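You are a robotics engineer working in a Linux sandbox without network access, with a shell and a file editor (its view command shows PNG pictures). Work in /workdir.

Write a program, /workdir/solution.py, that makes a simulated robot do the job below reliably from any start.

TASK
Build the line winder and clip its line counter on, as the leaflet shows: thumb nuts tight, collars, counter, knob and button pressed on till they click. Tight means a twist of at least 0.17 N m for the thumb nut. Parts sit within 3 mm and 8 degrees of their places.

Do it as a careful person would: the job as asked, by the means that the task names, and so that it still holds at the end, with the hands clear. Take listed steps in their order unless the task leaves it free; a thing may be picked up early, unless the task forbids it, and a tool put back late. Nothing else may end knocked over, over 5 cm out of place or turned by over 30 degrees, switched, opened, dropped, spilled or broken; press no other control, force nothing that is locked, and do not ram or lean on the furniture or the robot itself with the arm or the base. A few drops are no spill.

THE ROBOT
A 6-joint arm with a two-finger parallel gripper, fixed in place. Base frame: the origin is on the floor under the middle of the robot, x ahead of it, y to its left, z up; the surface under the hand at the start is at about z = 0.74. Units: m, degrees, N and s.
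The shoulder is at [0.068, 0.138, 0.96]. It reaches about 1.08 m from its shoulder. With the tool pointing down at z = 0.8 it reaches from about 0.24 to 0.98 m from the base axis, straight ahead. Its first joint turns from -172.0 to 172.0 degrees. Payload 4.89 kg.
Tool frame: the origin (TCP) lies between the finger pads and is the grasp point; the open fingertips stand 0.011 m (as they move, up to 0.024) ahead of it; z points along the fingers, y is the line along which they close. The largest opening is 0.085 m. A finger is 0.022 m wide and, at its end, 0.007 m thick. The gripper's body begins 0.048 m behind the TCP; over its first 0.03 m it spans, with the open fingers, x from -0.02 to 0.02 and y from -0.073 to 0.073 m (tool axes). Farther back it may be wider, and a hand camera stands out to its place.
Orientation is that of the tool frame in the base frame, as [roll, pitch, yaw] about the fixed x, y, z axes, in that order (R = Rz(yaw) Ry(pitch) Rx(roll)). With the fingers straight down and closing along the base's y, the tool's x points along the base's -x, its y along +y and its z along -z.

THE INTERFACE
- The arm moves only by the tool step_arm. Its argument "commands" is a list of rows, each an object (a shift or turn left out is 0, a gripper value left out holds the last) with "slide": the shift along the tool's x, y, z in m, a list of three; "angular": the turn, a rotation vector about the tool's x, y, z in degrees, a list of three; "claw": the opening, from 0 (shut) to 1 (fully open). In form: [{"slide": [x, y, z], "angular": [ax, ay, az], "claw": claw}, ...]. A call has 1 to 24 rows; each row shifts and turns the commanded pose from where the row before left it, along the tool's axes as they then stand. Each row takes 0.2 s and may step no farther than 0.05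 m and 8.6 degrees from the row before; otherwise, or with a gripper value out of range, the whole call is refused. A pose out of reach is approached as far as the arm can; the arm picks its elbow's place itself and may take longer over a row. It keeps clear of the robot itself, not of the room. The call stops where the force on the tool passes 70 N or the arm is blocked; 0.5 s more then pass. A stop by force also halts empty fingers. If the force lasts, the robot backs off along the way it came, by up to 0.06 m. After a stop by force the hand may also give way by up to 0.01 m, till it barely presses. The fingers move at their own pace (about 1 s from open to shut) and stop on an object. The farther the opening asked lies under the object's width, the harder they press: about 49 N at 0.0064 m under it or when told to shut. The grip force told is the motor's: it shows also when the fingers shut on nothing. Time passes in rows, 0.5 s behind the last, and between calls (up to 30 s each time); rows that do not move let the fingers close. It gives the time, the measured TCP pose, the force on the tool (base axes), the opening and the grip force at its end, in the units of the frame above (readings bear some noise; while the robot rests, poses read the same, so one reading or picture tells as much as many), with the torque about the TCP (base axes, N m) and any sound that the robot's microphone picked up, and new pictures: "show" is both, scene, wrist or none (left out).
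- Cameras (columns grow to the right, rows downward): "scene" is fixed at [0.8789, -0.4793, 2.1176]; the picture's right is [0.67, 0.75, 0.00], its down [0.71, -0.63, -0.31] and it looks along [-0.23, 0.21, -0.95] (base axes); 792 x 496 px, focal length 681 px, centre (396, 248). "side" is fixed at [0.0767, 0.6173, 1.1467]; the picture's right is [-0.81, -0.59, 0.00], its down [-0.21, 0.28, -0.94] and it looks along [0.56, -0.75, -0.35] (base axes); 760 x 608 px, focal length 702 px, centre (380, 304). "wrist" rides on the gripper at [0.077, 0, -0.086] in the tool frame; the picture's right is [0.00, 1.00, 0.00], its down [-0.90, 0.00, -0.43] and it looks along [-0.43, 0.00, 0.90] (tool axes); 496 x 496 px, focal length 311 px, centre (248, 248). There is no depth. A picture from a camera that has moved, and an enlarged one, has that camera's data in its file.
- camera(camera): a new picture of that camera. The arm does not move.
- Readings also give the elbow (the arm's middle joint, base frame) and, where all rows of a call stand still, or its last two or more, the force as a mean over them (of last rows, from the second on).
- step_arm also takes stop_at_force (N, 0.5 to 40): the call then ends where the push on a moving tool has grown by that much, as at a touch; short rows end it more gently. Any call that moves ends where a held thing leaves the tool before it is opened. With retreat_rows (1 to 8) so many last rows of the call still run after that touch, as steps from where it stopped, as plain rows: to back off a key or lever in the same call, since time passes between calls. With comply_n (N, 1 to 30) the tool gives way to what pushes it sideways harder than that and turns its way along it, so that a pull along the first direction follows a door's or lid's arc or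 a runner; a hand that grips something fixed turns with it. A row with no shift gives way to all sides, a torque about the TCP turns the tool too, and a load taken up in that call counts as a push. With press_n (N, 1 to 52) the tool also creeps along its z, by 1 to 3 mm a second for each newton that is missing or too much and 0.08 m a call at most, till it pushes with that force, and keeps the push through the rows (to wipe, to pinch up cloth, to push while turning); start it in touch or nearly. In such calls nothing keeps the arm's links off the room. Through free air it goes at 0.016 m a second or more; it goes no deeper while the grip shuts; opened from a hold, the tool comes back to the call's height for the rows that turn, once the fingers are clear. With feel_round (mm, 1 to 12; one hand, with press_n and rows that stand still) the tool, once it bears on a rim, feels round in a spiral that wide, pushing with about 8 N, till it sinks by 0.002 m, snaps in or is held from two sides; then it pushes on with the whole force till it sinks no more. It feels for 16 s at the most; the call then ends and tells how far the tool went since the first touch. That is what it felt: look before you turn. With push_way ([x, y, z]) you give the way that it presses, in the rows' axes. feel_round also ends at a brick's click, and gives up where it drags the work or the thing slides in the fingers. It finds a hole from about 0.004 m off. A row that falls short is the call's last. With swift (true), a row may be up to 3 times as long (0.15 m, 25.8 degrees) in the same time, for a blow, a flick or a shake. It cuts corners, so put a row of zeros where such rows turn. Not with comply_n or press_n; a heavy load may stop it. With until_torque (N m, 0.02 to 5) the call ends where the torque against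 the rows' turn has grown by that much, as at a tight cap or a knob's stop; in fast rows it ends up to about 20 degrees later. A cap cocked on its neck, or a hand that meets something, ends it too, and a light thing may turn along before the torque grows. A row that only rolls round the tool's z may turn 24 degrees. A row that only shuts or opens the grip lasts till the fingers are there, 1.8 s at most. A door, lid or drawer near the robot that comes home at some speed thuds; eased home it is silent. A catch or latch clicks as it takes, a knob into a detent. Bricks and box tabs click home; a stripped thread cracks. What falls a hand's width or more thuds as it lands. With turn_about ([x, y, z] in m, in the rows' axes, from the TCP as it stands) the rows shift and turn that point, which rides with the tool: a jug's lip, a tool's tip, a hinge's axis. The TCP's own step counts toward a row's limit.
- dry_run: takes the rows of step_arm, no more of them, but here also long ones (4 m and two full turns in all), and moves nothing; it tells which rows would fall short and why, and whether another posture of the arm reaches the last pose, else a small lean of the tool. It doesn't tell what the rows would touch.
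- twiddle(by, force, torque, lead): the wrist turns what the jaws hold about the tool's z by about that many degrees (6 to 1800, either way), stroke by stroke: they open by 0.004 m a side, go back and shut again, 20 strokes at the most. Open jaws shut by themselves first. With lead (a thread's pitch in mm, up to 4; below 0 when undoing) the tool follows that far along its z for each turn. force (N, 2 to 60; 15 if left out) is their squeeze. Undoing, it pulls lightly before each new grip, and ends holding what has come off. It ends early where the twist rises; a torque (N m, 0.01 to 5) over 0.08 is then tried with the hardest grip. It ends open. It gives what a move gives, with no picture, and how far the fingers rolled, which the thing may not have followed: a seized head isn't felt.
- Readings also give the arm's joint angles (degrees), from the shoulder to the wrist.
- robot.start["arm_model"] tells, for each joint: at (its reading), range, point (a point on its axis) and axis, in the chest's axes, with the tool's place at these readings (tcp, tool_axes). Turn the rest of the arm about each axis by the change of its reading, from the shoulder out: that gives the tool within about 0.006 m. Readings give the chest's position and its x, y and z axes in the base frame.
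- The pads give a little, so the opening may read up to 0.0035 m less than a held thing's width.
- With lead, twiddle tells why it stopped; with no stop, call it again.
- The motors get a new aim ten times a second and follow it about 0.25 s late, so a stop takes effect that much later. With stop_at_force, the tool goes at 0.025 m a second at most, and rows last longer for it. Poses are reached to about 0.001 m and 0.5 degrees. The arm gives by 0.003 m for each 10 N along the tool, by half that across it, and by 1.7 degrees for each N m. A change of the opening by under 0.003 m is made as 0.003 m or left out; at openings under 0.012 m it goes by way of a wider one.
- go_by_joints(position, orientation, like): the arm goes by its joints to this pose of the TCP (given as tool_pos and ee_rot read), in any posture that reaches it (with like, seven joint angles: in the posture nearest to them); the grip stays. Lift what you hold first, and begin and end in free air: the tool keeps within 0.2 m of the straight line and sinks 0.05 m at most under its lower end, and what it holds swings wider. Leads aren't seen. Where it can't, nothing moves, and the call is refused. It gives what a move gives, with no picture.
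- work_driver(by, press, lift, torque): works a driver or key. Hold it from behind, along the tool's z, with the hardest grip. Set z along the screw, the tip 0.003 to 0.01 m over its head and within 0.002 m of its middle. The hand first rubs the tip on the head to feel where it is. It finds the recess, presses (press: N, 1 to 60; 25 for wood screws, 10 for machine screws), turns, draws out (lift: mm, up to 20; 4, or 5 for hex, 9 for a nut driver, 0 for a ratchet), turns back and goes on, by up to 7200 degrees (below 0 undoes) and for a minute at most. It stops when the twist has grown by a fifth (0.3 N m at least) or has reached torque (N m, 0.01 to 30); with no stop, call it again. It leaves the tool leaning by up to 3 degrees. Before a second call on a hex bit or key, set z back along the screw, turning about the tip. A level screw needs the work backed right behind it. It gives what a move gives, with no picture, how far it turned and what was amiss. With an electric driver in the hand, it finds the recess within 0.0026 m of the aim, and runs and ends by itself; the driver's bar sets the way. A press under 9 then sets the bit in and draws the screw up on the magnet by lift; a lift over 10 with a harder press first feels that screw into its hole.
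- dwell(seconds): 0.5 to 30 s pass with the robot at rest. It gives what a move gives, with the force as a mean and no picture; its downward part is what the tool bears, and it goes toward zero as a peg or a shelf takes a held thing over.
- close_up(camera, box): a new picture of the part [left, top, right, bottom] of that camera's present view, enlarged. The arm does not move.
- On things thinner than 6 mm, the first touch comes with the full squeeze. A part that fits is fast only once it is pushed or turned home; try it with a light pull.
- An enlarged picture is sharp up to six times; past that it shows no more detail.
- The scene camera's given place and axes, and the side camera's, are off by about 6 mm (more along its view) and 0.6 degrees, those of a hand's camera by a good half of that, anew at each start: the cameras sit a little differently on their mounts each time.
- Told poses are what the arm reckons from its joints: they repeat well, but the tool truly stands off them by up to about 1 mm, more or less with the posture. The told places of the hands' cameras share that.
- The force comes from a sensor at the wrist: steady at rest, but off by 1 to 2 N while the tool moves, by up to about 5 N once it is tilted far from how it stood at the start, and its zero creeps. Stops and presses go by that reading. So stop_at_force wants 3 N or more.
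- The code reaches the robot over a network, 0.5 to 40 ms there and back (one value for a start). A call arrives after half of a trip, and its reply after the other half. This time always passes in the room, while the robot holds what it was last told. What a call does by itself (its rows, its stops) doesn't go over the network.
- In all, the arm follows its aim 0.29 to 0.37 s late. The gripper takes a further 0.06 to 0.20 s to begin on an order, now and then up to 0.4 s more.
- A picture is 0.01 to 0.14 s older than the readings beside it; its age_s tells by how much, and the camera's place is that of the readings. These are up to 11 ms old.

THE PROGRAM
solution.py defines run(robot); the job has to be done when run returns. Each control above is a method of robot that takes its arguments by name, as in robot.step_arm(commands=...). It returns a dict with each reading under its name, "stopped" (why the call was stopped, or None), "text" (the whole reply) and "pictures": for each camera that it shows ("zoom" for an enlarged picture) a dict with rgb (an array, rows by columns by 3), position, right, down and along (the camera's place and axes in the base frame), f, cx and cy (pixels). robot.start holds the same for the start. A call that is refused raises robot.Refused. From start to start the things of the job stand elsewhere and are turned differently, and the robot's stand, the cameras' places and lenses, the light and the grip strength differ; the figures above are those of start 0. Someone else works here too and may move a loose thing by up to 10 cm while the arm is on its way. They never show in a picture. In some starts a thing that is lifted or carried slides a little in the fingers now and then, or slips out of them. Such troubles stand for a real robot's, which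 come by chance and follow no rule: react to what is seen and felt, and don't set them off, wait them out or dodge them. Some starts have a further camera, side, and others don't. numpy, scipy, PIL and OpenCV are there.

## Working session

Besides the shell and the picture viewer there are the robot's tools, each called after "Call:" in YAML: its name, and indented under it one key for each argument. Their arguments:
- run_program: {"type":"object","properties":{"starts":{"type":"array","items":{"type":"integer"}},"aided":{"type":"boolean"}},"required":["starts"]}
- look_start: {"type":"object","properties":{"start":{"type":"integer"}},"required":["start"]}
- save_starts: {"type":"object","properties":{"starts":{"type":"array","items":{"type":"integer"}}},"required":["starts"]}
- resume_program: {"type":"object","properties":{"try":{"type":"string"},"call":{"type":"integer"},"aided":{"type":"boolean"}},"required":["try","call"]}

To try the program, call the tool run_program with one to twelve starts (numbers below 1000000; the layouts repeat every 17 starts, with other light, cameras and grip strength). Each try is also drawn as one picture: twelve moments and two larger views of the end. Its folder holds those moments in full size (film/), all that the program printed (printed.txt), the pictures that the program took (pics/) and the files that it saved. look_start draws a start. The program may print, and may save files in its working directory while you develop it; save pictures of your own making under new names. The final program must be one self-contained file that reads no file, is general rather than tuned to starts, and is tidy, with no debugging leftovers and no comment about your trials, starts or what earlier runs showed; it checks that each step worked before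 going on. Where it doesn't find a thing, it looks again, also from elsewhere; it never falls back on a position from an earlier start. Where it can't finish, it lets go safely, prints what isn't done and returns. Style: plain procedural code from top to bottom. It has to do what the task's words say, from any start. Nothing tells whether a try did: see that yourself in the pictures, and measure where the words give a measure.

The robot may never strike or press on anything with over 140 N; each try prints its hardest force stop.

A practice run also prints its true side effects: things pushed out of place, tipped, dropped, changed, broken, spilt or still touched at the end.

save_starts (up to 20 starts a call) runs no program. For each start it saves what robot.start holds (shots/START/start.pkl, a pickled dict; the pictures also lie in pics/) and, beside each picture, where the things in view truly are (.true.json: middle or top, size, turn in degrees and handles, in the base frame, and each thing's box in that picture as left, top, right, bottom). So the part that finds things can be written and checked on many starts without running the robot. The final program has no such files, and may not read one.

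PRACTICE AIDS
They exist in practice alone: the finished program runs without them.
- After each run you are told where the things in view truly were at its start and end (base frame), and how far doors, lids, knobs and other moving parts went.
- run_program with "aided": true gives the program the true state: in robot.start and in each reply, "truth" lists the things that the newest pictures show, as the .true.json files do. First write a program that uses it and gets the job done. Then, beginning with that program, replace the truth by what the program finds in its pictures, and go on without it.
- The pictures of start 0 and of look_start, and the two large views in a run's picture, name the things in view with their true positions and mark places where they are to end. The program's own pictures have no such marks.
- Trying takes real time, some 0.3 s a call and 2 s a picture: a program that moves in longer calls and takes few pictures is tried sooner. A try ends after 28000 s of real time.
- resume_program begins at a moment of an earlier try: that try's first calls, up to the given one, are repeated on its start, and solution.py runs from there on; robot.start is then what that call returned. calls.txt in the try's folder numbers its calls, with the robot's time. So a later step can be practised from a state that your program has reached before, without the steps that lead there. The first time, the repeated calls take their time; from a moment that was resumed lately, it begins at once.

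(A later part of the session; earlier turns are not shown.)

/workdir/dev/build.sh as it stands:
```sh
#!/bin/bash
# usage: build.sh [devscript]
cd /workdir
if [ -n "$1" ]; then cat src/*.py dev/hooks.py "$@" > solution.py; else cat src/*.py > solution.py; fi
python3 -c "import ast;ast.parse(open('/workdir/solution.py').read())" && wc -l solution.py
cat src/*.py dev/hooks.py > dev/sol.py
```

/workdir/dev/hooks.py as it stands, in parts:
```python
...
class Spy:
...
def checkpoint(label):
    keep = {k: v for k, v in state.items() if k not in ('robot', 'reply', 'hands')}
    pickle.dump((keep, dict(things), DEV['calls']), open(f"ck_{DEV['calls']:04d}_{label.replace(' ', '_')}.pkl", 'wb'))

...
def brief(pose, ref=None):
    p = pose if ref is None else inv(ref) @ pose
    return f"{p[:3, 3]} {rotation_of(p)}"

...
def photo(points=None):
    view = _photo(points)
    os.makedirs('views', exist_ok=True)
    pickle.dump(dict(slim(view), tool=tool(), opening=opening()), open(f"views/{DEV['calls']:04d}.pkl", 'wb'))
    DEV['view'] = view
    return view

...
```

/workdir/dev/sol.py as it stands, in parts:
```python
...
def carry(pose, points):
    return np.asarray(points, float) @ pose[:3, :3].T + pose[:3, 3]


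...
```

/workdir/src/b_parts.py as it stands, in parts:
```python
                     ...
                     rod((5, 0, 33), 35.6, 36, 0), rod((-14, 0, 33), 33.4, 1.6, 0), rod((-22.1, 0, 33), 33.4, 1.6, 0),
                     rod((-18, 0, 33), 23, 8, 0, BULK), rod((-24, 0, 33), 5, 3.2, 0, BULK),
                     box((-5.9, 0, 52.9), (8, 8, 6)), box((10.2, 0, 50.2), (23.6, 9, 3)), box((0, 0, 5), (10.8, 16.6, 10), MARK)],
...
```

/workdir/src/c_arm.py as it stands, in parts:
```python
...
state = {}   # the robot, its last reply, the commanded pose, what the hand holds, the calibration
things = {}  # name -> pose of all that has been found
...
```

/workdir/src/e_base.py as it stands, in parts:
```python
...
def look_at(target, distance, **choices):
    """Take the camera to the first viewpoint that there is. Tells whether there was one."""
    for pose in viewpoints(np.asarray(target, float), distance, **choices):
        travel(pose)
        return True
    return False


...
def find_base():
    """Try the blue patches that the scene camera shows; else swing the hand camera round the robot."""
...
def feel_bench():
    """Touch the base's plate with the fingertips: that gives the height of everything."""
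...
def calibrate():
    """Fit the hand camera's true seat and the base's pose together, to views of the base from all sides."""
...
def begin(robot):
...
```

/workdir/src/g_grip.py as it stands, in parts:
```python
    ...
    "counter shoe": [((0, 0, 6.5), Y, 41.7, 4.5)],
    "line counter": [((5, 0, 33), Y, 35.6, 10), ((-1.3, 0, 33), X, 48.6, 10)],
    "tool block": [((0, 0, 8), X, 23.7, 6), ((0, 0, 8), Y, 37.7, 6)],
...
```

View /workdir/m0.png

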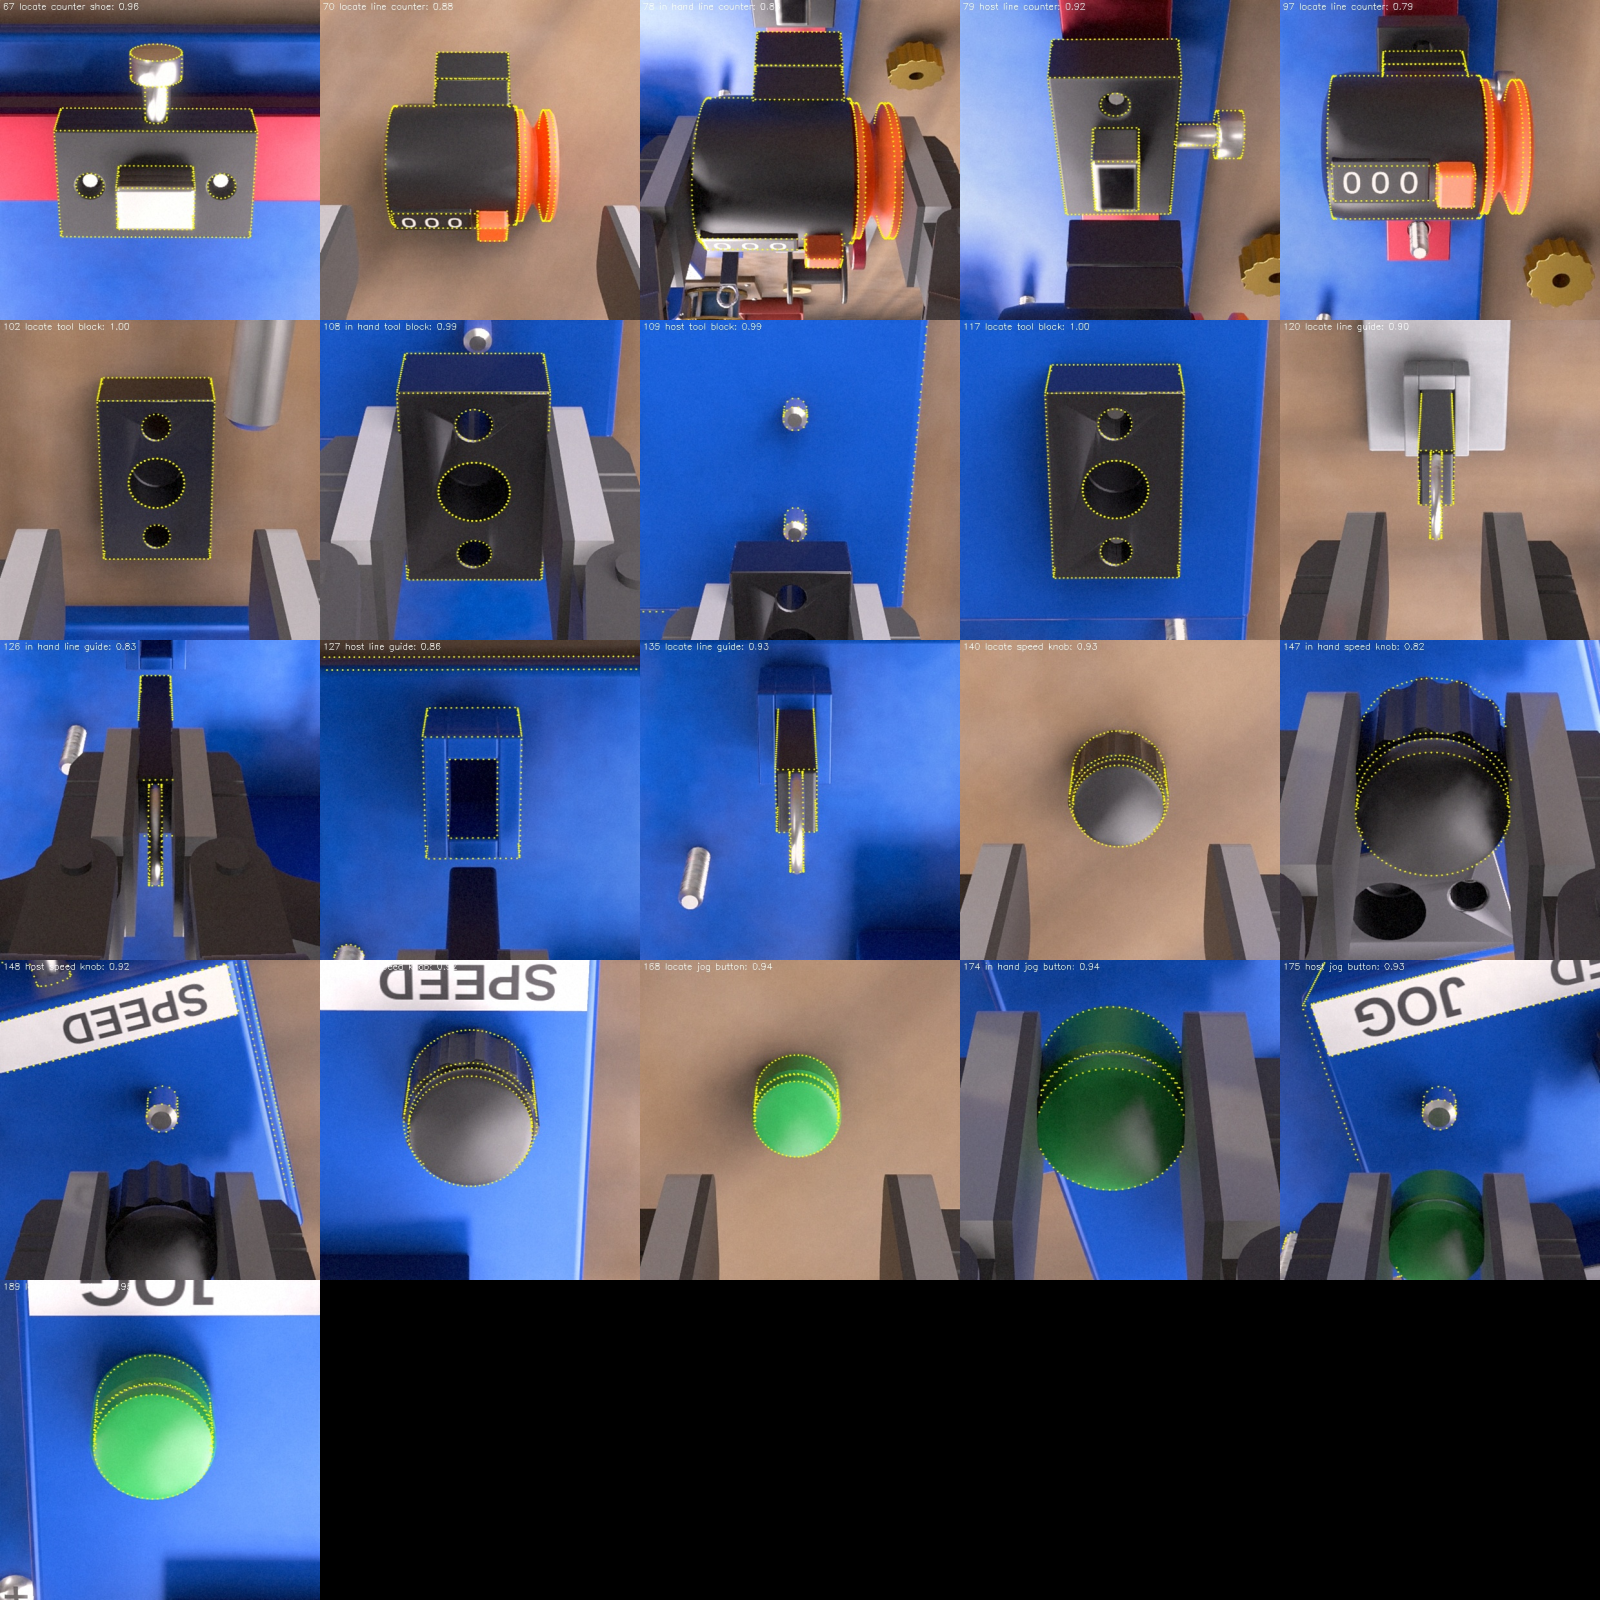

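```bash
cd /workdir; sed -i 's/((-1.3, 0, 33), X, 48.6, 10)/((0.2, 0, 33), X, 48.6, 10)/' src/g_grip.py
sed -i 's/rod((-24, 0, 33), 5, 3.2, 0, BULK)/rod((0.2, 0, 33), 5, 48.4, 0, BULK)/' src/b_parts.py
cat > dev/x5.py <<'EOF'
def run(robot):
    robot = Spy(robot); begin(robot)
    find_base(); feel_bench(); calibrate(); print('base', brief(things['base']), 'lens', brief(state['lens']))
    checkpoint('cal')
    for x, y in ((-190, 230), (120, 230), (120, -90), (-190, -90), (-190, -410), (120, -410)):
        if look_at(carry(things['base'], (x, y, 0)), 480, slants=(5, 20, 35)): photo()
        else: print('no view', x, y)
EOF
dev/build.sh dev/x5.py
```

```text
1271 solution.py
```

Call:
run_program:
  starts: [18,19,20,21,28,32]

```text
start 18: the program ran to its end; ended at 62 s after 37 calls; force stops 0; side effects: none; picture: runs/016_start18/film.png
truly, at the start (base frame, m): axle upright middle [0.43, 0.597, 0.777], turned 136.0 degrees; brake hub middle [0.955, 0.112, 0.768], turned 45.0 degrees; felt washer middle [0.989, 0.078, 0.764], turned 45.0 degrees; braid spool middle [0.885, 0.147, 0.79], turned 45.0 degrees; brass spacer middle [0.904, 0.066, 0.756], turned 45.0 degrees; drive disc middle [0.368, 0.418, 0.769], turned -45.0 degrees; empty take-up spool middle [0.324, 0.505, 0.773], turned -45.0 degrees; counter rail middle [0.654, -0.014, 0.752], turned 180.0 degrees; counter shoe middle [0.711, 0.069, 0.751], turned 118.0 degrees; line guide middle [0.41, 0.526, 0.779], turned -45.0 degrees; tool block middle [0.421, 0.24, 0.747], turned -126.0 degrees; axle collar middle [0.94, 0.031, 0.759], turned 45.0 degrees; shaft collar middle [0.405, 0.455, 0.757], turned -45.0 degrees; clip-on line counter middle [0.613, 0.16, 0.758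], turned 89.0 degrees; thumb nut middle [0.48, 0.159, 0.747], turned -68.0 degrees; thumb nut middle [0.6, 0.066, 0.747], turned -32.0 degrees
truly, at the end (base frame, m): axle upright middle [0.43, 0.597, 0.777], turned 136.0 degrees; brake hub middle [0.955, 0.112, 0.768], turned 45.0 degrees; felt washer middle [0.989, 0.078, 0.764], turned 45.0 degrees; braid spool middle [0.885, 0.147, 0.79], turned 45.0 degrees; brass spacer middle [0.904, 0.066, 0.756], turned 45.0 degrees; drive disc middle [0.368, 0.418, 0.769], turned -45.0 degrees; empty take-up spool middle [0.324, 0.505, 0.773], turned -45.0 degrees; counter rail middle [0.654, -0.014, 0.752], turned 180.0 degrees; counter shoe middle [0.711, 0.069, 0.751], turned 118.0 degrees; line guide middle [0.41, 0.526, 0.779], turned -45.0 degrees; tool block middle [0.421, 0.24, 0.747], turned -126.0 degrees; axle collar middle [0.94, 0.031, 0.759], turned 45.0 degrees; shaft collar middle [0.405, 0.455, 0.757], turned -45.0 degrees; clip-on line counter middle [0.613, 0.16, 0.758], turned 89.0 degrees; thumb nut middle [0.48, 0.159, 0.747], turned -68.0 degrees; thumb nut middle [0.6, 0.066, 0.747], turned -32.0 degrees
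base [602.65 348.05 739.93] [-0.    0.02 44.81] lens [-2.91 -0.39 -4.28] [0.52 0.01 0.07]

start 19: the program ran to its end; ended at 66 s after 39 calls; force stops 0; side effects: none; picture: runs/016_start19/film.png
truly, at the start (base frame, m): axle upright middle [0.505, 0.613, 0.777], turned 125.0 degrees; brake hub middle [0.919, 0.077, 0.768], turned 45.0 degrees; felt washer middle [0.953, 0.043, 0.764], turned 45.0 degrees; braid spool middle [0.85, 0.112, 0.79], turned 45.0 degrees; brass spacer middle [0.869, 0.031, 0.756], turned 45.0 degrees; drive disc middle [0.333, 0.383, 0.769], turned -45.0 degrees; empty take-up spool middle [0.288, 0.47, 0.773], turned -45.0 degrees; counter rail middle [0.596, -0.085, 0.752], turned 47.0 degrees; counter shoe middle [0.559, 0.117, 0.751], turned 26.0 degrees; line guide middle [0.375, 0.491, 0.779], turned -45.0 degrees; tool block middle [0.394, 0.272, 0.747], turned 145.0 degrees; axle collar middle [0.904, -0.005, 0.759], turned 45.0 degrees; shaft collar middle [0.37, 0.419, 0.757], turned -45.0 degrees; clip-on line counter middle [0.733, 0.219, 0.758], turned -89.0 degrees; thumb nut middle [0.679, 0.15, 0.747], turned 126.0 degrees; thumb nut middle [0.282, 0.268, 0.747], turned 86.0 degrees
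truly, at the end (base frame, m): axle upright middle [0.505, 0.613, 0.777], turned 125.0 degrees; brake hub middle [0.919, 0.077, 0.768], turned 45.0 degrees; felt washer middle [0.953, 0.043, 0.764], turned 45.0 degrees; braid spool middle [0.85, 0.112, 0.79], turned 45.0 degrees; brass spacer middle [0.869, 0.031, 0.756], turned 45.0 degrees; drive disc middle [0.333, 0.383, 0.769], turned -45.0 degrees; empty take-up spool middle [0.288, 0.47, 0.773], turned -45.0 degrees; counter rail middle [0.596, -0.085, 0.752], turned 47.0 degrees; counter shoe middle [0.559, 0.117, 0.751], turned 26.0 degrees; line guide middle [0.375, 0.491, 0.779], turned -45.0 degrees; tool block middle [0.394, 0.272, 0.747], turned 145.0 degrees; axle collar middle [0.904, -0.005, 0.759], turned 45.0 degrees; shaft collar middle [0.37, 0.419, 0.757], turned -45.0 degrees; clip-on line counter middle [0.733, 0.219, 0.758], turned -89.0 degrees; thumb nut middle [0.679, 0.15, 0.747], turned 126.0 degrees; thumb nut middle [0.282, 0.268, 0.747], turned 86.0 degrees
base [567.4  312.25 739.65] [-0.    0.01 44.93] lens [-0.62 -0.91  0.81] [-0.    0.01  0.14]

start 20: the program ran to its end; ended at 62 s after 36 calls; force stops 0; side effects: none; picture: runs/016_start20/film.png
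truly, at the start (base frame, m): axle upright middle [0.363, 0.6, 0.777], turned 138.0 degrees; brake hub middle [0.884, 0.112, 0.768], turned 45.0 degrees; felt washer middle [0.918, 0.078, 0.764], turned 45.0 degrees; braid spool middle [0.815, 0.147, 0.79], turned 45.0 degrees; brass spacer middle [0.834, 0.066, 0.756], turned 45.0 degrees; drive disc middle [0.298, 0.418, 0.769], turned -45.0 degrees; empty take-up spool middle [0.253, 0.505, 0.773], turned -45.0 degrees; counter rail middle [0.539, 0.075, 0.752], turned -10.0 degrees; counter shoe middle [0.867, 0.358, 0.751], turned -58.0 degrees; line guide middle [0.339, 0.526, 0.779], turned -45.0 degrees; tool block middle [0.493, 0.549, 0.747], turned 78.0 degrees; axle collar middle [0.869, 0.03, 0.759], turned 45.0 degrees; shaft collar middle [0.334, 0.455, 0.757], turned -45.0 degrees; clip-on line counter middle [0.751, 0.051, 0.758], turned -174.0 degrees; thumb nut middle [0.237, 0.252, 0.747], turned -170.0 degrees; thumb nut middle [0.341, 0.298, 0.747], turned 89.0 degrees
truly, at the end (base frame, m): axle upright middle [0.363, 0.6, 0.777], turned 138.0 degrees; brake hub middle [0.884, 0.112, 0.768], turned 45.0 degrees; felt washer middle [0.918, 0.078, 0.764], turned 45.0 degrees; braid spool middle [0.815, 0.147, 0.79], turned 45.0 degrees; brass spacer middle [0.834, 0.066, 0.756], turned 45.0 degrees; drive disc middle [0.298, 0.418, 0.769], turned -45.0 degrees; empty take-up spool middle [0.253, 0.505, 0.773], turned -45.0 degrees; counter rail middle [0.539, 0.075, 0.752], turned -10.0 degrees; counter shoe middle [0.867, 0.358, 0.751], turned -58.0 degrees; line guide middle [0.339, 0.526, 0.779], turned -45.0 degrees; tool block middle [0.493, 0.549, 0.747], turned 78.0 degrees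; axle collar middle [0.869, 0.03, 0.759], turned 45.0 degrees; shaft collar middle [0.334, 0.455, 0.757], turned -45.0 degrees; clip-on line counter middle [0.751, 0.051, 0.758], turned -174.0 degrees; thumb nut middle [0.237, 0.252, 0.747], turned -170.0 degrees; thumb nut middle [0.341, 0.298, 0.747], turned 89.0 degrees
base [531.87 348.78 739.68] [ 0.    0.01 45.02] lens [-2.9  -6.51  5.2 ] [-0.15 -0.2  -0.26]

start 21: the program ran to its end; ended at 61 s after 36 calls; force stops 0; side effects: none; picture: runs/016_start21/film.png
truly, at the start (base frame, m): axle upright middle [0.442, 0.67, 0.777], turned 136.0 degrees; brake hub middle [0.955, 0.183, 0.768], turned 45.0 degrees; felt washer middle [0.989, 0.149, 0.764], turned 45.0 degrees; braid spool middle [0.885, 0.218, 0.79], turned 45.0 degrees; brass spacer middle [0.904, 0.137, 0.756], turned 45.0 degrees; drive disc middle [0.368, 0.489, 0.769], turned -45.0 degrees; empty take-up spool middle [0.324, 0.576, 0.773], turned -45.0 degrees; counter rail middle [0.756, 0.107, 0.752], turned -131.0 degrees; counter shoe middle [0.494, 0.216, 0.751], turned 163.0 degrees; line guide middle [0.41, 0.597, 0.779], turned -45.0 degrees; tool block middle [0.409, 0.4, 0.747], turned 101.0 degrees; axle collar middle [0.94, 0.101, 0.759], turned 45.0 degrees; shaft collar middle [0.405, 0.525, 0.757], turned -45.0 degrees; clip-on line counter middle [0.823, 0.053, 0.758], turned -163.0 degrees; thumb nut middle [0.789, 0.26, 0.747], turned 161.0 degrees; thumb nut middle [0.733, 0.225, 0.747], turned 136.0 degrees
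truly, at the end (base frame, m): axle upright middle [0.442, 0.67, 0.777], turned 136.0 degrees; brake hub middle [0.955, 0.183, 0.768], turned 45.0 degrees; felt washer middle [0.989, 0.149, 0.764], turned 45.0 degrees; braid spool middle [0.885, 0.218, 0.79], turned 45.0 degrees; brass spacer middle [0.904, 0.137, 0.756], turned 45.0 degrees; drive disc middle [0.368, 0.489, 0.769], turned -45.0 degrees; empty take-up spool middle [0.324, 0.576, 0.773], turned -45.0 degrees; counter rail middle [0.756, 0.107, 0.752], turned -131.0 degrees; counter shoe middle [0.494, 0.216, 0.751], turned 163.0 degrees; line guide middle [0.41, 0.597, 0.779], turned -45.0 degrees; tool block middle [0.409, 0.4, 0.747], turned 101.0 degrees; axle collar middle [0.94, 0.101, 0.759], turned 45.0 degrees; shaft collar middle [0.405, 0.525, 0.757], turned -45.0 degrees; clip-on line counter middle [0.823, 0.053, 0.758], turned -163.0 degrees; thumb nut middle [0.789, 0.26, 0.747], turned 161.0 degrees; thumb nut middle [0.733, 0.225, 0.747], turned 136.0 degrees
base [603.07 419.56 740.33] [ 0.   -0.   45.07] lens [-4.25  1.31 -2.67] [-0.3   0.27  0.21]

start 28: the program ran to its end; ended at 63 s after 37 calls; force stops 0; side effects: none; picture: runs/016_start28/film.png
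truly, at the start (base frame, m): axle upright middle [0.853, 0.221, 0.777], turned 97.0 degrees; brake hub middle [0.804, -0.496, 0.768], turned 0.0 degrees; felt washer middle [0.804, -0.544, 0.764], turned 0.0 degrees; braid spool middle [0.78, -0.422, 0.79], turned 0.0 degrees; brass spacer middle [0.736, -0.493, 0.756], turned 0.0 degrees; drive disc middle [0.606, 0.135, 0.769], turned -90.0 degrees; empty take-up spool middle [0.636, 0.228, 0.773], turned -90.0 degrees; counter rail middle [0.445, -0.269, 0.752], turned -15.0 degrees; counter shoe middle [0.987, -0.439, 0.751], turned -88.0 degrees; line guide middle [0.712, 0.182, 0.779], turned -90.0 degrees; tool block middle [0.508, 0.155, 0.747], turned -168.0 degrees; axle collar middle [0.736, -0.543, 0.759], turned 0.0 degrees; shaft collar middle [0.658, 0.135, 0.757], turned -90.0 degrees; clip-on line counter middle [0.543, -0.475, 0.758], turned 74.0 degrees; thumb nut middle [0.743, -0.26, 0.747], turned -98.0 degrees; thumb nut middle [0.564, -0.035, 0.747], turned -162.0 degrees
truly, at the end (base frame, m): axle upright middle [0.853, 0.221, 0.777], turned 97.0 degrees; brake hub middle [0.804, -0.496, 0.768], turned 0.0 degrees; felt washer middle [0.804, -0.544, 0.764], turned 0.0 degrees; braid spool middle [0.78, -0.422, 0.79], turned 0.0 degrees; brass spacer middle [0.736, -0.493, 0.756], turned 0.0 degrees; drive disc middle [0.606, 0.135, 0.769], turned -90.0 degrees; empty take-up spool middle [0.636, 0.228, 0.773], turned -90.0 degrees; counter rail middle [0.445, -0.269, 0.752], turned -15.0 degrees; counter shoe middle [0.987, -0.439, 0.751], turned -88.0 degrees; line guide middle [0.712, 0.182, 0.779], turned -90.0 degrees; tool block middle [0.508, 0.155, 0.747], turned -168.0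 degrees; axle collar middle [0.736, -0.543, 0.759], turned 0.0 degrees; shaft collar middle [0.658, 0.135, 0.757], turned -90.0 degrees; clip-on line counter middle [0.543, -0.475, 0.758], turned 74.0 degrees; thumb nut middle [0.743, -0.26, 0.747], turned -98.0 degrees; thumb nut middle [0.564, -0.035, 0.747], turned -162.0 degrees
base [722.29 -80.15 739.8 ] [ 0.01  0.01 -0.17] lens [ 1.4  -1.99 -3.31] [-0.07 -0.54  0.41]

start 32: the program ran to its end; ended at 61 s after 38 calls; force stops 0; side effects: none; picture: runs/016_start32/film.png
truly, at the start (base frame, m): axle upright middle [0.62, 0.154, 0.777], turned 90.0 degrees; brake hub middle [0.654, -0.546, 0.768], turned 0.0 degrees; felt washer middle [0.654, -0.594, 0.764], turned 0.0 degrees; braid spool middle [0.63, -0.472, 0.79], turned 0.0 degrees; brass spacer middle [0.586, -0.543, 0.756], turned 0.0 degrees; drive disc middle [0.456, 0.085, 0.769], turned -90.0 degrees; empty take-up spool middle [0.486, 0.178, 0.773], turned -90.0 degrees; counter rail middle [0.545, -0.354, 0.752], turned -24.0 degrees; counter shoe middle [0.368, -0.611, 0.751], turned -38.0 degrees; line guide middle [0.562, 0.132, 0.779], turned -90.0 degrees; tool block middle [0.376, -0.231, 0.747], turned -55.0 degrees; axle collar middle [0.586, -0.593, 0.759], turned 0.0 degrees; shaft collar middle [0.508, 0.085, 0.757], turned -90.0 degrees; clip-on line counter middle [0.25, -0.388, 0.758], turned 84.0 degrees; thumb nut middle [0.351, -0.123, 0.747], turned -82.0 degrees; thumb nut middle [0.585, 0.044, 0.747], turned 80.0 degrees
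truly, at the end (base frame, m): axle upright middle [0.62, 0.154, 0.777], turned 90.0 degrees; brake hub middle [0.654, -0.546, 0.768], turned 0.0 degrees; felt washer middle [0.654, -0.594, 0.764], turned 0.0 degrees; braid spool middle [0.63, -0.472, 0.79], turned 0.0 degrees; brass spacer middle [0.586, -0.543, 0.756], turned 0.0 degrees; drive disc middle [0.456, 0.085, 0.769], turned -90.0 degrees; empty take-up spool middle [0.486, 0.178, 0.773], turned -90.0 degrees; counter rail middle [0.545, -0.354, 0.752], turned -24.0 degrees; counter shoe middle [0.368, -0.611, 0.751], turned -38.0 degrees; line guide middle [0.562, 0.132, 0.779], turned -90.0 degrees; tool block middle [0.376, -0.231, 0.747], turned -55.0 degrees; axle collar middle [0.586, -0.593, 0.759], turned 0.0 degrees; shaft collar middle [0.508, 0.085, 0.757], turned -90.0 degrees; clip-on line counter middle [0.25, -0.388, 0.758], turned 84.0 degrees; thumb nut middle [0.351, -0.123, 0.747], turned -82.0 degrees; thumb nut middle [0.585, 0.044, 0.747], turned 80.0 degrees
base [ 572.39 -129.22  739.47] [-0.    0.01 -0.04] lens [-0.76 -0.69 10.58] [-0.23 -0.3   0.08]
```

```bash
cd /workdir; ls; ls src dev runs; wc -l src/*; cat dev/build.sh; cat src/a_geometry.py src/b_parts.py
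```

```text
dev
m0.png
m1.png
m2.png
pics
runs
shots
solution.py
src
start0
dev:
__pycache__
build.sh
fit0.py
hooks.py
lib.py
mont.py
o1.py
o2.py
o3.py
o4.py
o5.py
ov.py
res.sh
short.py
sol.py
t1.py
t2.py
t3.py
t4.py
t5.py
x1.py
x2.py
x3.py
x4.py
x5.py

runs:
002_start0
003_start0
004_start0
005_start0
006_start0
007_start0
007_start5
008_start0
009_start0
010_start0
011_start0
012_start0
013_start0
014_start0
015_start0
016_start18
016_start19
016_start20
016_start21
016_start28
016_start32

src:
a_geometry.py
b_parts.py
c_arm.py
d_vision.py
e_base.py
g_grip.py
h_mount.py
  188 src/a_geometry.py
   58 src/b_parts.py
  233 src/c_arm.py
  187 src/d_vision.py
  117 src/e_base.py
  101 src/g_grip.py
  305 src/h_mount.py
 1189 total
#!/bin/bash
# usage: build.sh [devscript]
cd /workdir
if [ -n "$1" ]; then cat src/*.py dev/hooks.py "$@" > solution.py; else cat src/*.py > solution.py; fi
python3 -c "import ast;ast.parse(open('/workdir/solution.py').read())" && wc -l solution.py
cat src/*.py dev/hooks.py > dev/sol.py
"""Build the line winder as its leaflet shows.

Lengths are in mm and angles in degrees; poses are 4x4 matrices in the robot's base frame. Every part is a
small model of boxes and rods. The models are fitted to the edges in the hand camera's pictures, and they
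serve to check each grip and each way of the hand for clearance.
"""
import itertools

import cv2
import numpy as np
from scipy.spatial.transform import Rotation

X, Y, Z = np.eye(3)
SOLID, MARK, BULK = "solid", "mark", "bulk"  # body with edges, edges alone (holes, labels), body alone


class Stuck(Exception):
    """A step cannot be finished."""


# ---------------------------------------------------------------- geometry

def shift(x=0.0, y=0.0, z=0.0):
    pose = np.eye(4)
    pose[:3, 3] = x, y, z
    return pose


def turn(axis, angle=1.0):
    pose = np.eye(4)
    pose[:3, :3] = cv2.Rodrigues(np.radians(angle) * np.asarray(axis, float))[0]
    return pose


def frame(origin, x_axis, z_axis):
    pose = shift(*origin)
    pose[:3, :3] = np.array([x_axis, np.cross(z_axis, x_axis), z_axis]).T
    return pose


def inv(pose):
    return np.linalg.inv(pose)


def carry(pose, points):
    return np.asarray(points, float) @ pose[:3, :3].T + pose[:3, 3]


def moved(pose, step):
    return shift(*step) @ pose


def norm(vector):
    return float(np.linalg.norm(vector))


def unit(vector):
    return np.asarray(vector, float) / max(norm(vector), 1e-9)


def rotation_of(pose):
    return Rotation.from_matrix(pose[:3, :3]).as_rotvec(degrees=True)


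def angle_between(a, b):
    return float(np.degrees(np.arccos(np.clip(unit(a) @ unit(b), -1, 1))))


def apart(a, b):
    """Distance and angle between two poses."""
    return norm(a[:3, 3] - b[:3, 3]), norm(rotation_of(inv(a) @ b))


def nudged(pose, twist, pivot):
    """The pose shifted by twist[:3] and turned by twist[3:] about a pivot, all in the pivot frame's axes."""
    return pivot @ shift(*twist[:3]) @ turn(twist[3:]) @ inv(pivot) @ pose


def box(centre, size, role=SOLID):
    return None, np.array(centre, float), np.array(size, float) / 2, role


def rod(centre, diameter, length, axis=2, role=SOLID):
    half = np.full(3, diameter / 2)
    half[axis] = length / 2
    return axis, np.array(centre, float), half, role


def placed(shape, offset):
    return [(axis, centre + offset, half, role) for axis, centre, half, role in shape]


def bounds(shape):
    return (np.min([centre - half for _, centre, half, _ in shape], axis=0),
            np.max([centre + half for _, centre, half, _ in shape], axis=0))


def spread(half, spacing):
    count = max(1, int(2 * half / spacing))
    return ((np.arange(count) + 0.5) / count * 2 - 1) * half


def outline(shape, eye, spacing):
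    """Points along the edges and the contours of a shape as seen from eye, and their directions."""
    points, directions, axes = [], [], np.eye(3)
    for axis, centre, half, role in shape:
        if role == BULK:
            continue
        lines = []
        if axis is None:
            for a in range(3):
                i, j = (a + 1) % 3, (a + 2) % 3
                lines += [(a, s * half[i] * axes[i] + t * half[j] * axes[j]) for s in (-1, 1) for t in (-1, 1)]
        else:
            i, j = (axis + 1) % 3, (axis + 2) % 3
            around = spread(np.pi, min(spacing / half[i], 0.5))[:, None]
            for end in (-1, 1):
                points.append(centre + half[i] * (np.cos(around) * axes[i] + np.sin(around) * axes[j])
                              + end * half[axis] * axes[axis])
                directions.append(np.cos(around) * axes[j] - np.sin(around) * axes[i])
            sight = eye - centre
            facing = np.arctan2(sight[j], sight[i])
            grazing = np.arccos(min(1.0, half[i] / max(np.hypot(sight[i], sight[j]), 1e-6)))
            lines += [(axis, half[i] * (np.cos(a) * axes[i] + np.sin(a) * axes[j]))
                      for a in (facing - grazing, facing + grazing)]
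        for a, offset in lines:
            if 2 * half[a] > spacing:
                along = spread(half[a], spacing)[:, None]
                points.append(centre + offset + along * axes[a])
                directions.append(np.ones_like(along) * axes[a])
    return np.vstack(points), np.vstack(directions)


def skin(shape, spacing):
    """Points all over the surface of a shape."""
    points = []
    for axis, centre, half, role in shape:
        if role == MARK:
            continue
        ticks = [np.linspace(-1, 1, int(np.ceil(2 * h / spacing)) + 1) for h in half]
        cube = np.stack(np.meshgrid(*ticks), -1).reshape(-1, 3)
        cube = cube[np.abs(cube).max(1) > 0.999]
        if axis is not None:
            ring = [(axis + 1) % 3, (axis + 2) % 3]
            cube[:, ring] *= (np.abs(cube[:, ring]).max(1) / (np.linalg.norm(cube[:, ring], axis=1) + 1e-9))[:, None]
        points.append(centre + cube * half)
    return np.vstack(points)


def distance_to(shape, points):
    """Signed distance of each point from a shape."""
    nearest = np.full(len(points), np.inf)
    for axis, centre, half, role in shape:
        if role == MARK:
            continue
        offset = np.abs(points - centre)
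        if axis is None:
            out = offset - half
        else:
            i, j = (axis + 1) % 3, (axis + 2) % 3
            out = np.stack([np.hypot(offset[:, i], offset[:, j]) - half[i], offset[:, axis] - half[axis]], 1)
        nearest = np.minimum(nearest, np.linalg.norm(np.maximum(out, 0), axis=1) + np.minimum(out.max(1), 0))
    return nearest


def hidden(bodies, points, eye, swell=-0.3):
    """Which of the points one of the (pose, shape) bodies hides from eye."""
    covered = np.zeros(len(points), bool)
    for pose, shape in bodies:
        back = inv(pose)
        start = carry(back, points)
        way = carry(back, eye) - start
        way[np.abs(way) < 1e-9] = 1e-9
        for axis, centre, half, role in shape:
            if role == MARK:
                continue
            origin, half = start - centre, half + swell
            first, second = (-half - origin) / way, (half - origin) / way
            enter, leave = np.minimum(first, second).max(1), np.maximum(first, second).min(1)
            if axis is not None:
                ring = [(axis + 1) % 3, (axis + 2) % 3]
                a, b = (way[:, ring] ** 2).sum(1), (origin[:, ring] * way[:, ring]).sum(1)
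                root = np.sqrt(np.maximum(b * b - a * ((origin[:, ring] ** 2).sum(1) - half[ring[0]] ** 2), 0))
                enter, leave = np.maximum(enter, (-b - root) / a), np.minimum(leave, (root - b) / a)
            covered |= (leave > np.maximum(enter, 0)) & (enter < 1)
    return covered


# ---------------------------------------------------------------- the parts
# The base's frame lies on the bench under the middle of its plate: x to the back, y to the motor's side.
# Upright parts have their origin under their foot, round ones in the middle, with their bore along y.

def ring(diameter, length):
    return [rod((0, 0, 0), diameter, length, 1), rod((0, 0, 0), 8.7, length, 1, MARK)]


def spool(diameter, core, flange):
    return ([rod((0, side * (53.8 - flange) / 2, 0), diameter, flange, 1) for side in (-1, 1)]
            + [rod((0, 0, 0), core, 53.8 - 2 * flange, 1), rod((0, 0, 0), 8.7, 53.8, 1, MARK)])


def pin(x, y, diameter, foot, top, role=SOLID):
    return rod((x, y, (foot + top) / 2), diameter, top - foot, 2, role)


SHAPES = {
    "base": [box((0, 0, 5), (193.6, 297.6, 10)), box((37.9, 105.1, 40.8), (97.5, 79.4, 61.6)),
             box((-5.7, 105.1, 71.6), (10.3, 76.2, 0.1), MARK), rod((-53.2, 105.1, 47.6), 7.9, 84.6, 0),
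             pin(-36.4, 22.2, 6.1, 10, 29.1), pin(75.6, 22.2, 6.1, 10, 29.1),
             pin(-72.4, -27, 6.1, 10, 34.9), pin(-72.4, -133, 6.1, 10, 34.9),
             pin(13.4, 124.1, 6.1, 71.6, 80.2), pin(13.4, 84.1, 6.1, 71.6, 77.3),
             pin(59.4, 92.1, 5, 71.6, 79.4), pin(59.4, 118.1, 5, 71.6, 79.4),
             box((-78.4, 48.2, 18.7), (22.6, 16.7, 17.4)), box((-78.4, 48.2, 18.7), (14.6, 8.6, 17.4), MARK)],
    "axle upright": [box((0, 0, 3.9), (143.6, 35.6, 7.8)), box((0, 0, 32.9), (31.7, 11.4, 50.2)),
                     rod((0, 0, 57.9), 31.7, 11.4, 1), rod((0, -62.1, 57.9), 7.8, 112.8, 1),
                     pin(-56, 0, 6.8, 0, 7.8, MARK), pin(56, 0, 6.8, 0, 7.8, MARK)],
    "thumb nut": [pin(0, 0, 23.3, 5, 14.5), pin(0, 0, 13, 0, 5), pin(0, 0, 6.5, 0, 14.5, MARK)],
    "brake hub": ring(43.7, 11.5),
    "felt washer": ring(35.4, 7.9),
    "braid spool": spool(89.2, 74, 4.9),
    "brass spacer": ring(19.7, 17.5),
    "axle collar": ring(26.8, 13.8),
    "drive disc": ring(45.5, 9.8),
    "take-up spool": spool(55.2, 21.9, 3.9),
    "shaft collar": ring(22.8, 13.9),
    "counter rail": [box((0, 0, 6.8), (21.7, 131.7, 13.6)), pin(0, -53, 6.8, 0, 13.6, MARK),
                     pin(0, 53, 6.8, 0, 13.6, MARK), pin(0, -14, 5, 13.6, 22.4), pin(0, 14, 5, 13.6, 22.4)],
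    "counter shoe": [box((0, 0, 5.85), (25.7, 41.7, 11.7)), box((0, 0, 16.5), (9.6, 15.6, 9.6)),
                     pin(0, -14, 5.9, 0, 11.7, MARK), pin(0, 14, 5.9, 0, 11.7, MARK),
                     rod((-17.6, 0, 5.8), 4.6, 9.4, 0), rod((-25, 0, 5.8), 10.5, 5.5, 0)],
    "line counter": [box((0, 0, 5.5), (22.4, 28.4, 11)), box((0, 0, 16.1), (22.2, 28.3, 10.2)),
                     rod((5, 0, 33), 35.6, 36, 0), rod((-14, 0, 33), 33.4, 1.6, 0), rod((-22.1, 0, 33), 33.4, 1.6, 0),
                     rod((-18, 0, 33), 23, 8, 0, BULK), rod((0.2, 0, 33), 5, 48.4, 0, BULK),
                     box((-5.9, 0, 52.9), (8, 8, 6)), box((10.2, 0, 50.2), (23.6, 9, 3)), box((0, 0, 5), (10.8, 16.6, 10), MARK)],
    "tool block": [box((0, 0, 6.85), (23.7, 37.7, 13.7)), pin(0, 0, 11.8, 13.6, 13.7, MARK),
                   pin(0, -13, 5.8, 0, 13.7, MARK), pin(0, 13, 5.8, 0, 13.7, MARK)],
    "line guide": [box((0, 0, 23.9), (13.8, 7.9, 47.8)), rod((0, 0, 55.5), 18.5, 2.4, 1)],
    "speed knob": [pin(0, 0, 21.2, 0, 13.4), pin(0, 0, 19.5, 13.4, 16.4)],
    "jog button": [pin(0, 0, 16.3, 0, 9), pin(0, 0, 16, 9, 12.1)],
    "axle rack": [box((0, 0, 2.9), (137.6, 185, 5.8)), box((0, 0, 7), (112, 160, 4), BULK)],
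    "shaft rack": [box((0, 0, 2.9), (95.6, 169.6, 5.8)), box((71, -5, 2.9), (46.5, 40, 5.8)),
                   box((81, -5, 13), (23, 17, 14))],
    "leaflet": [box((0, 0, 145), (3, 410, 290))],
}
```

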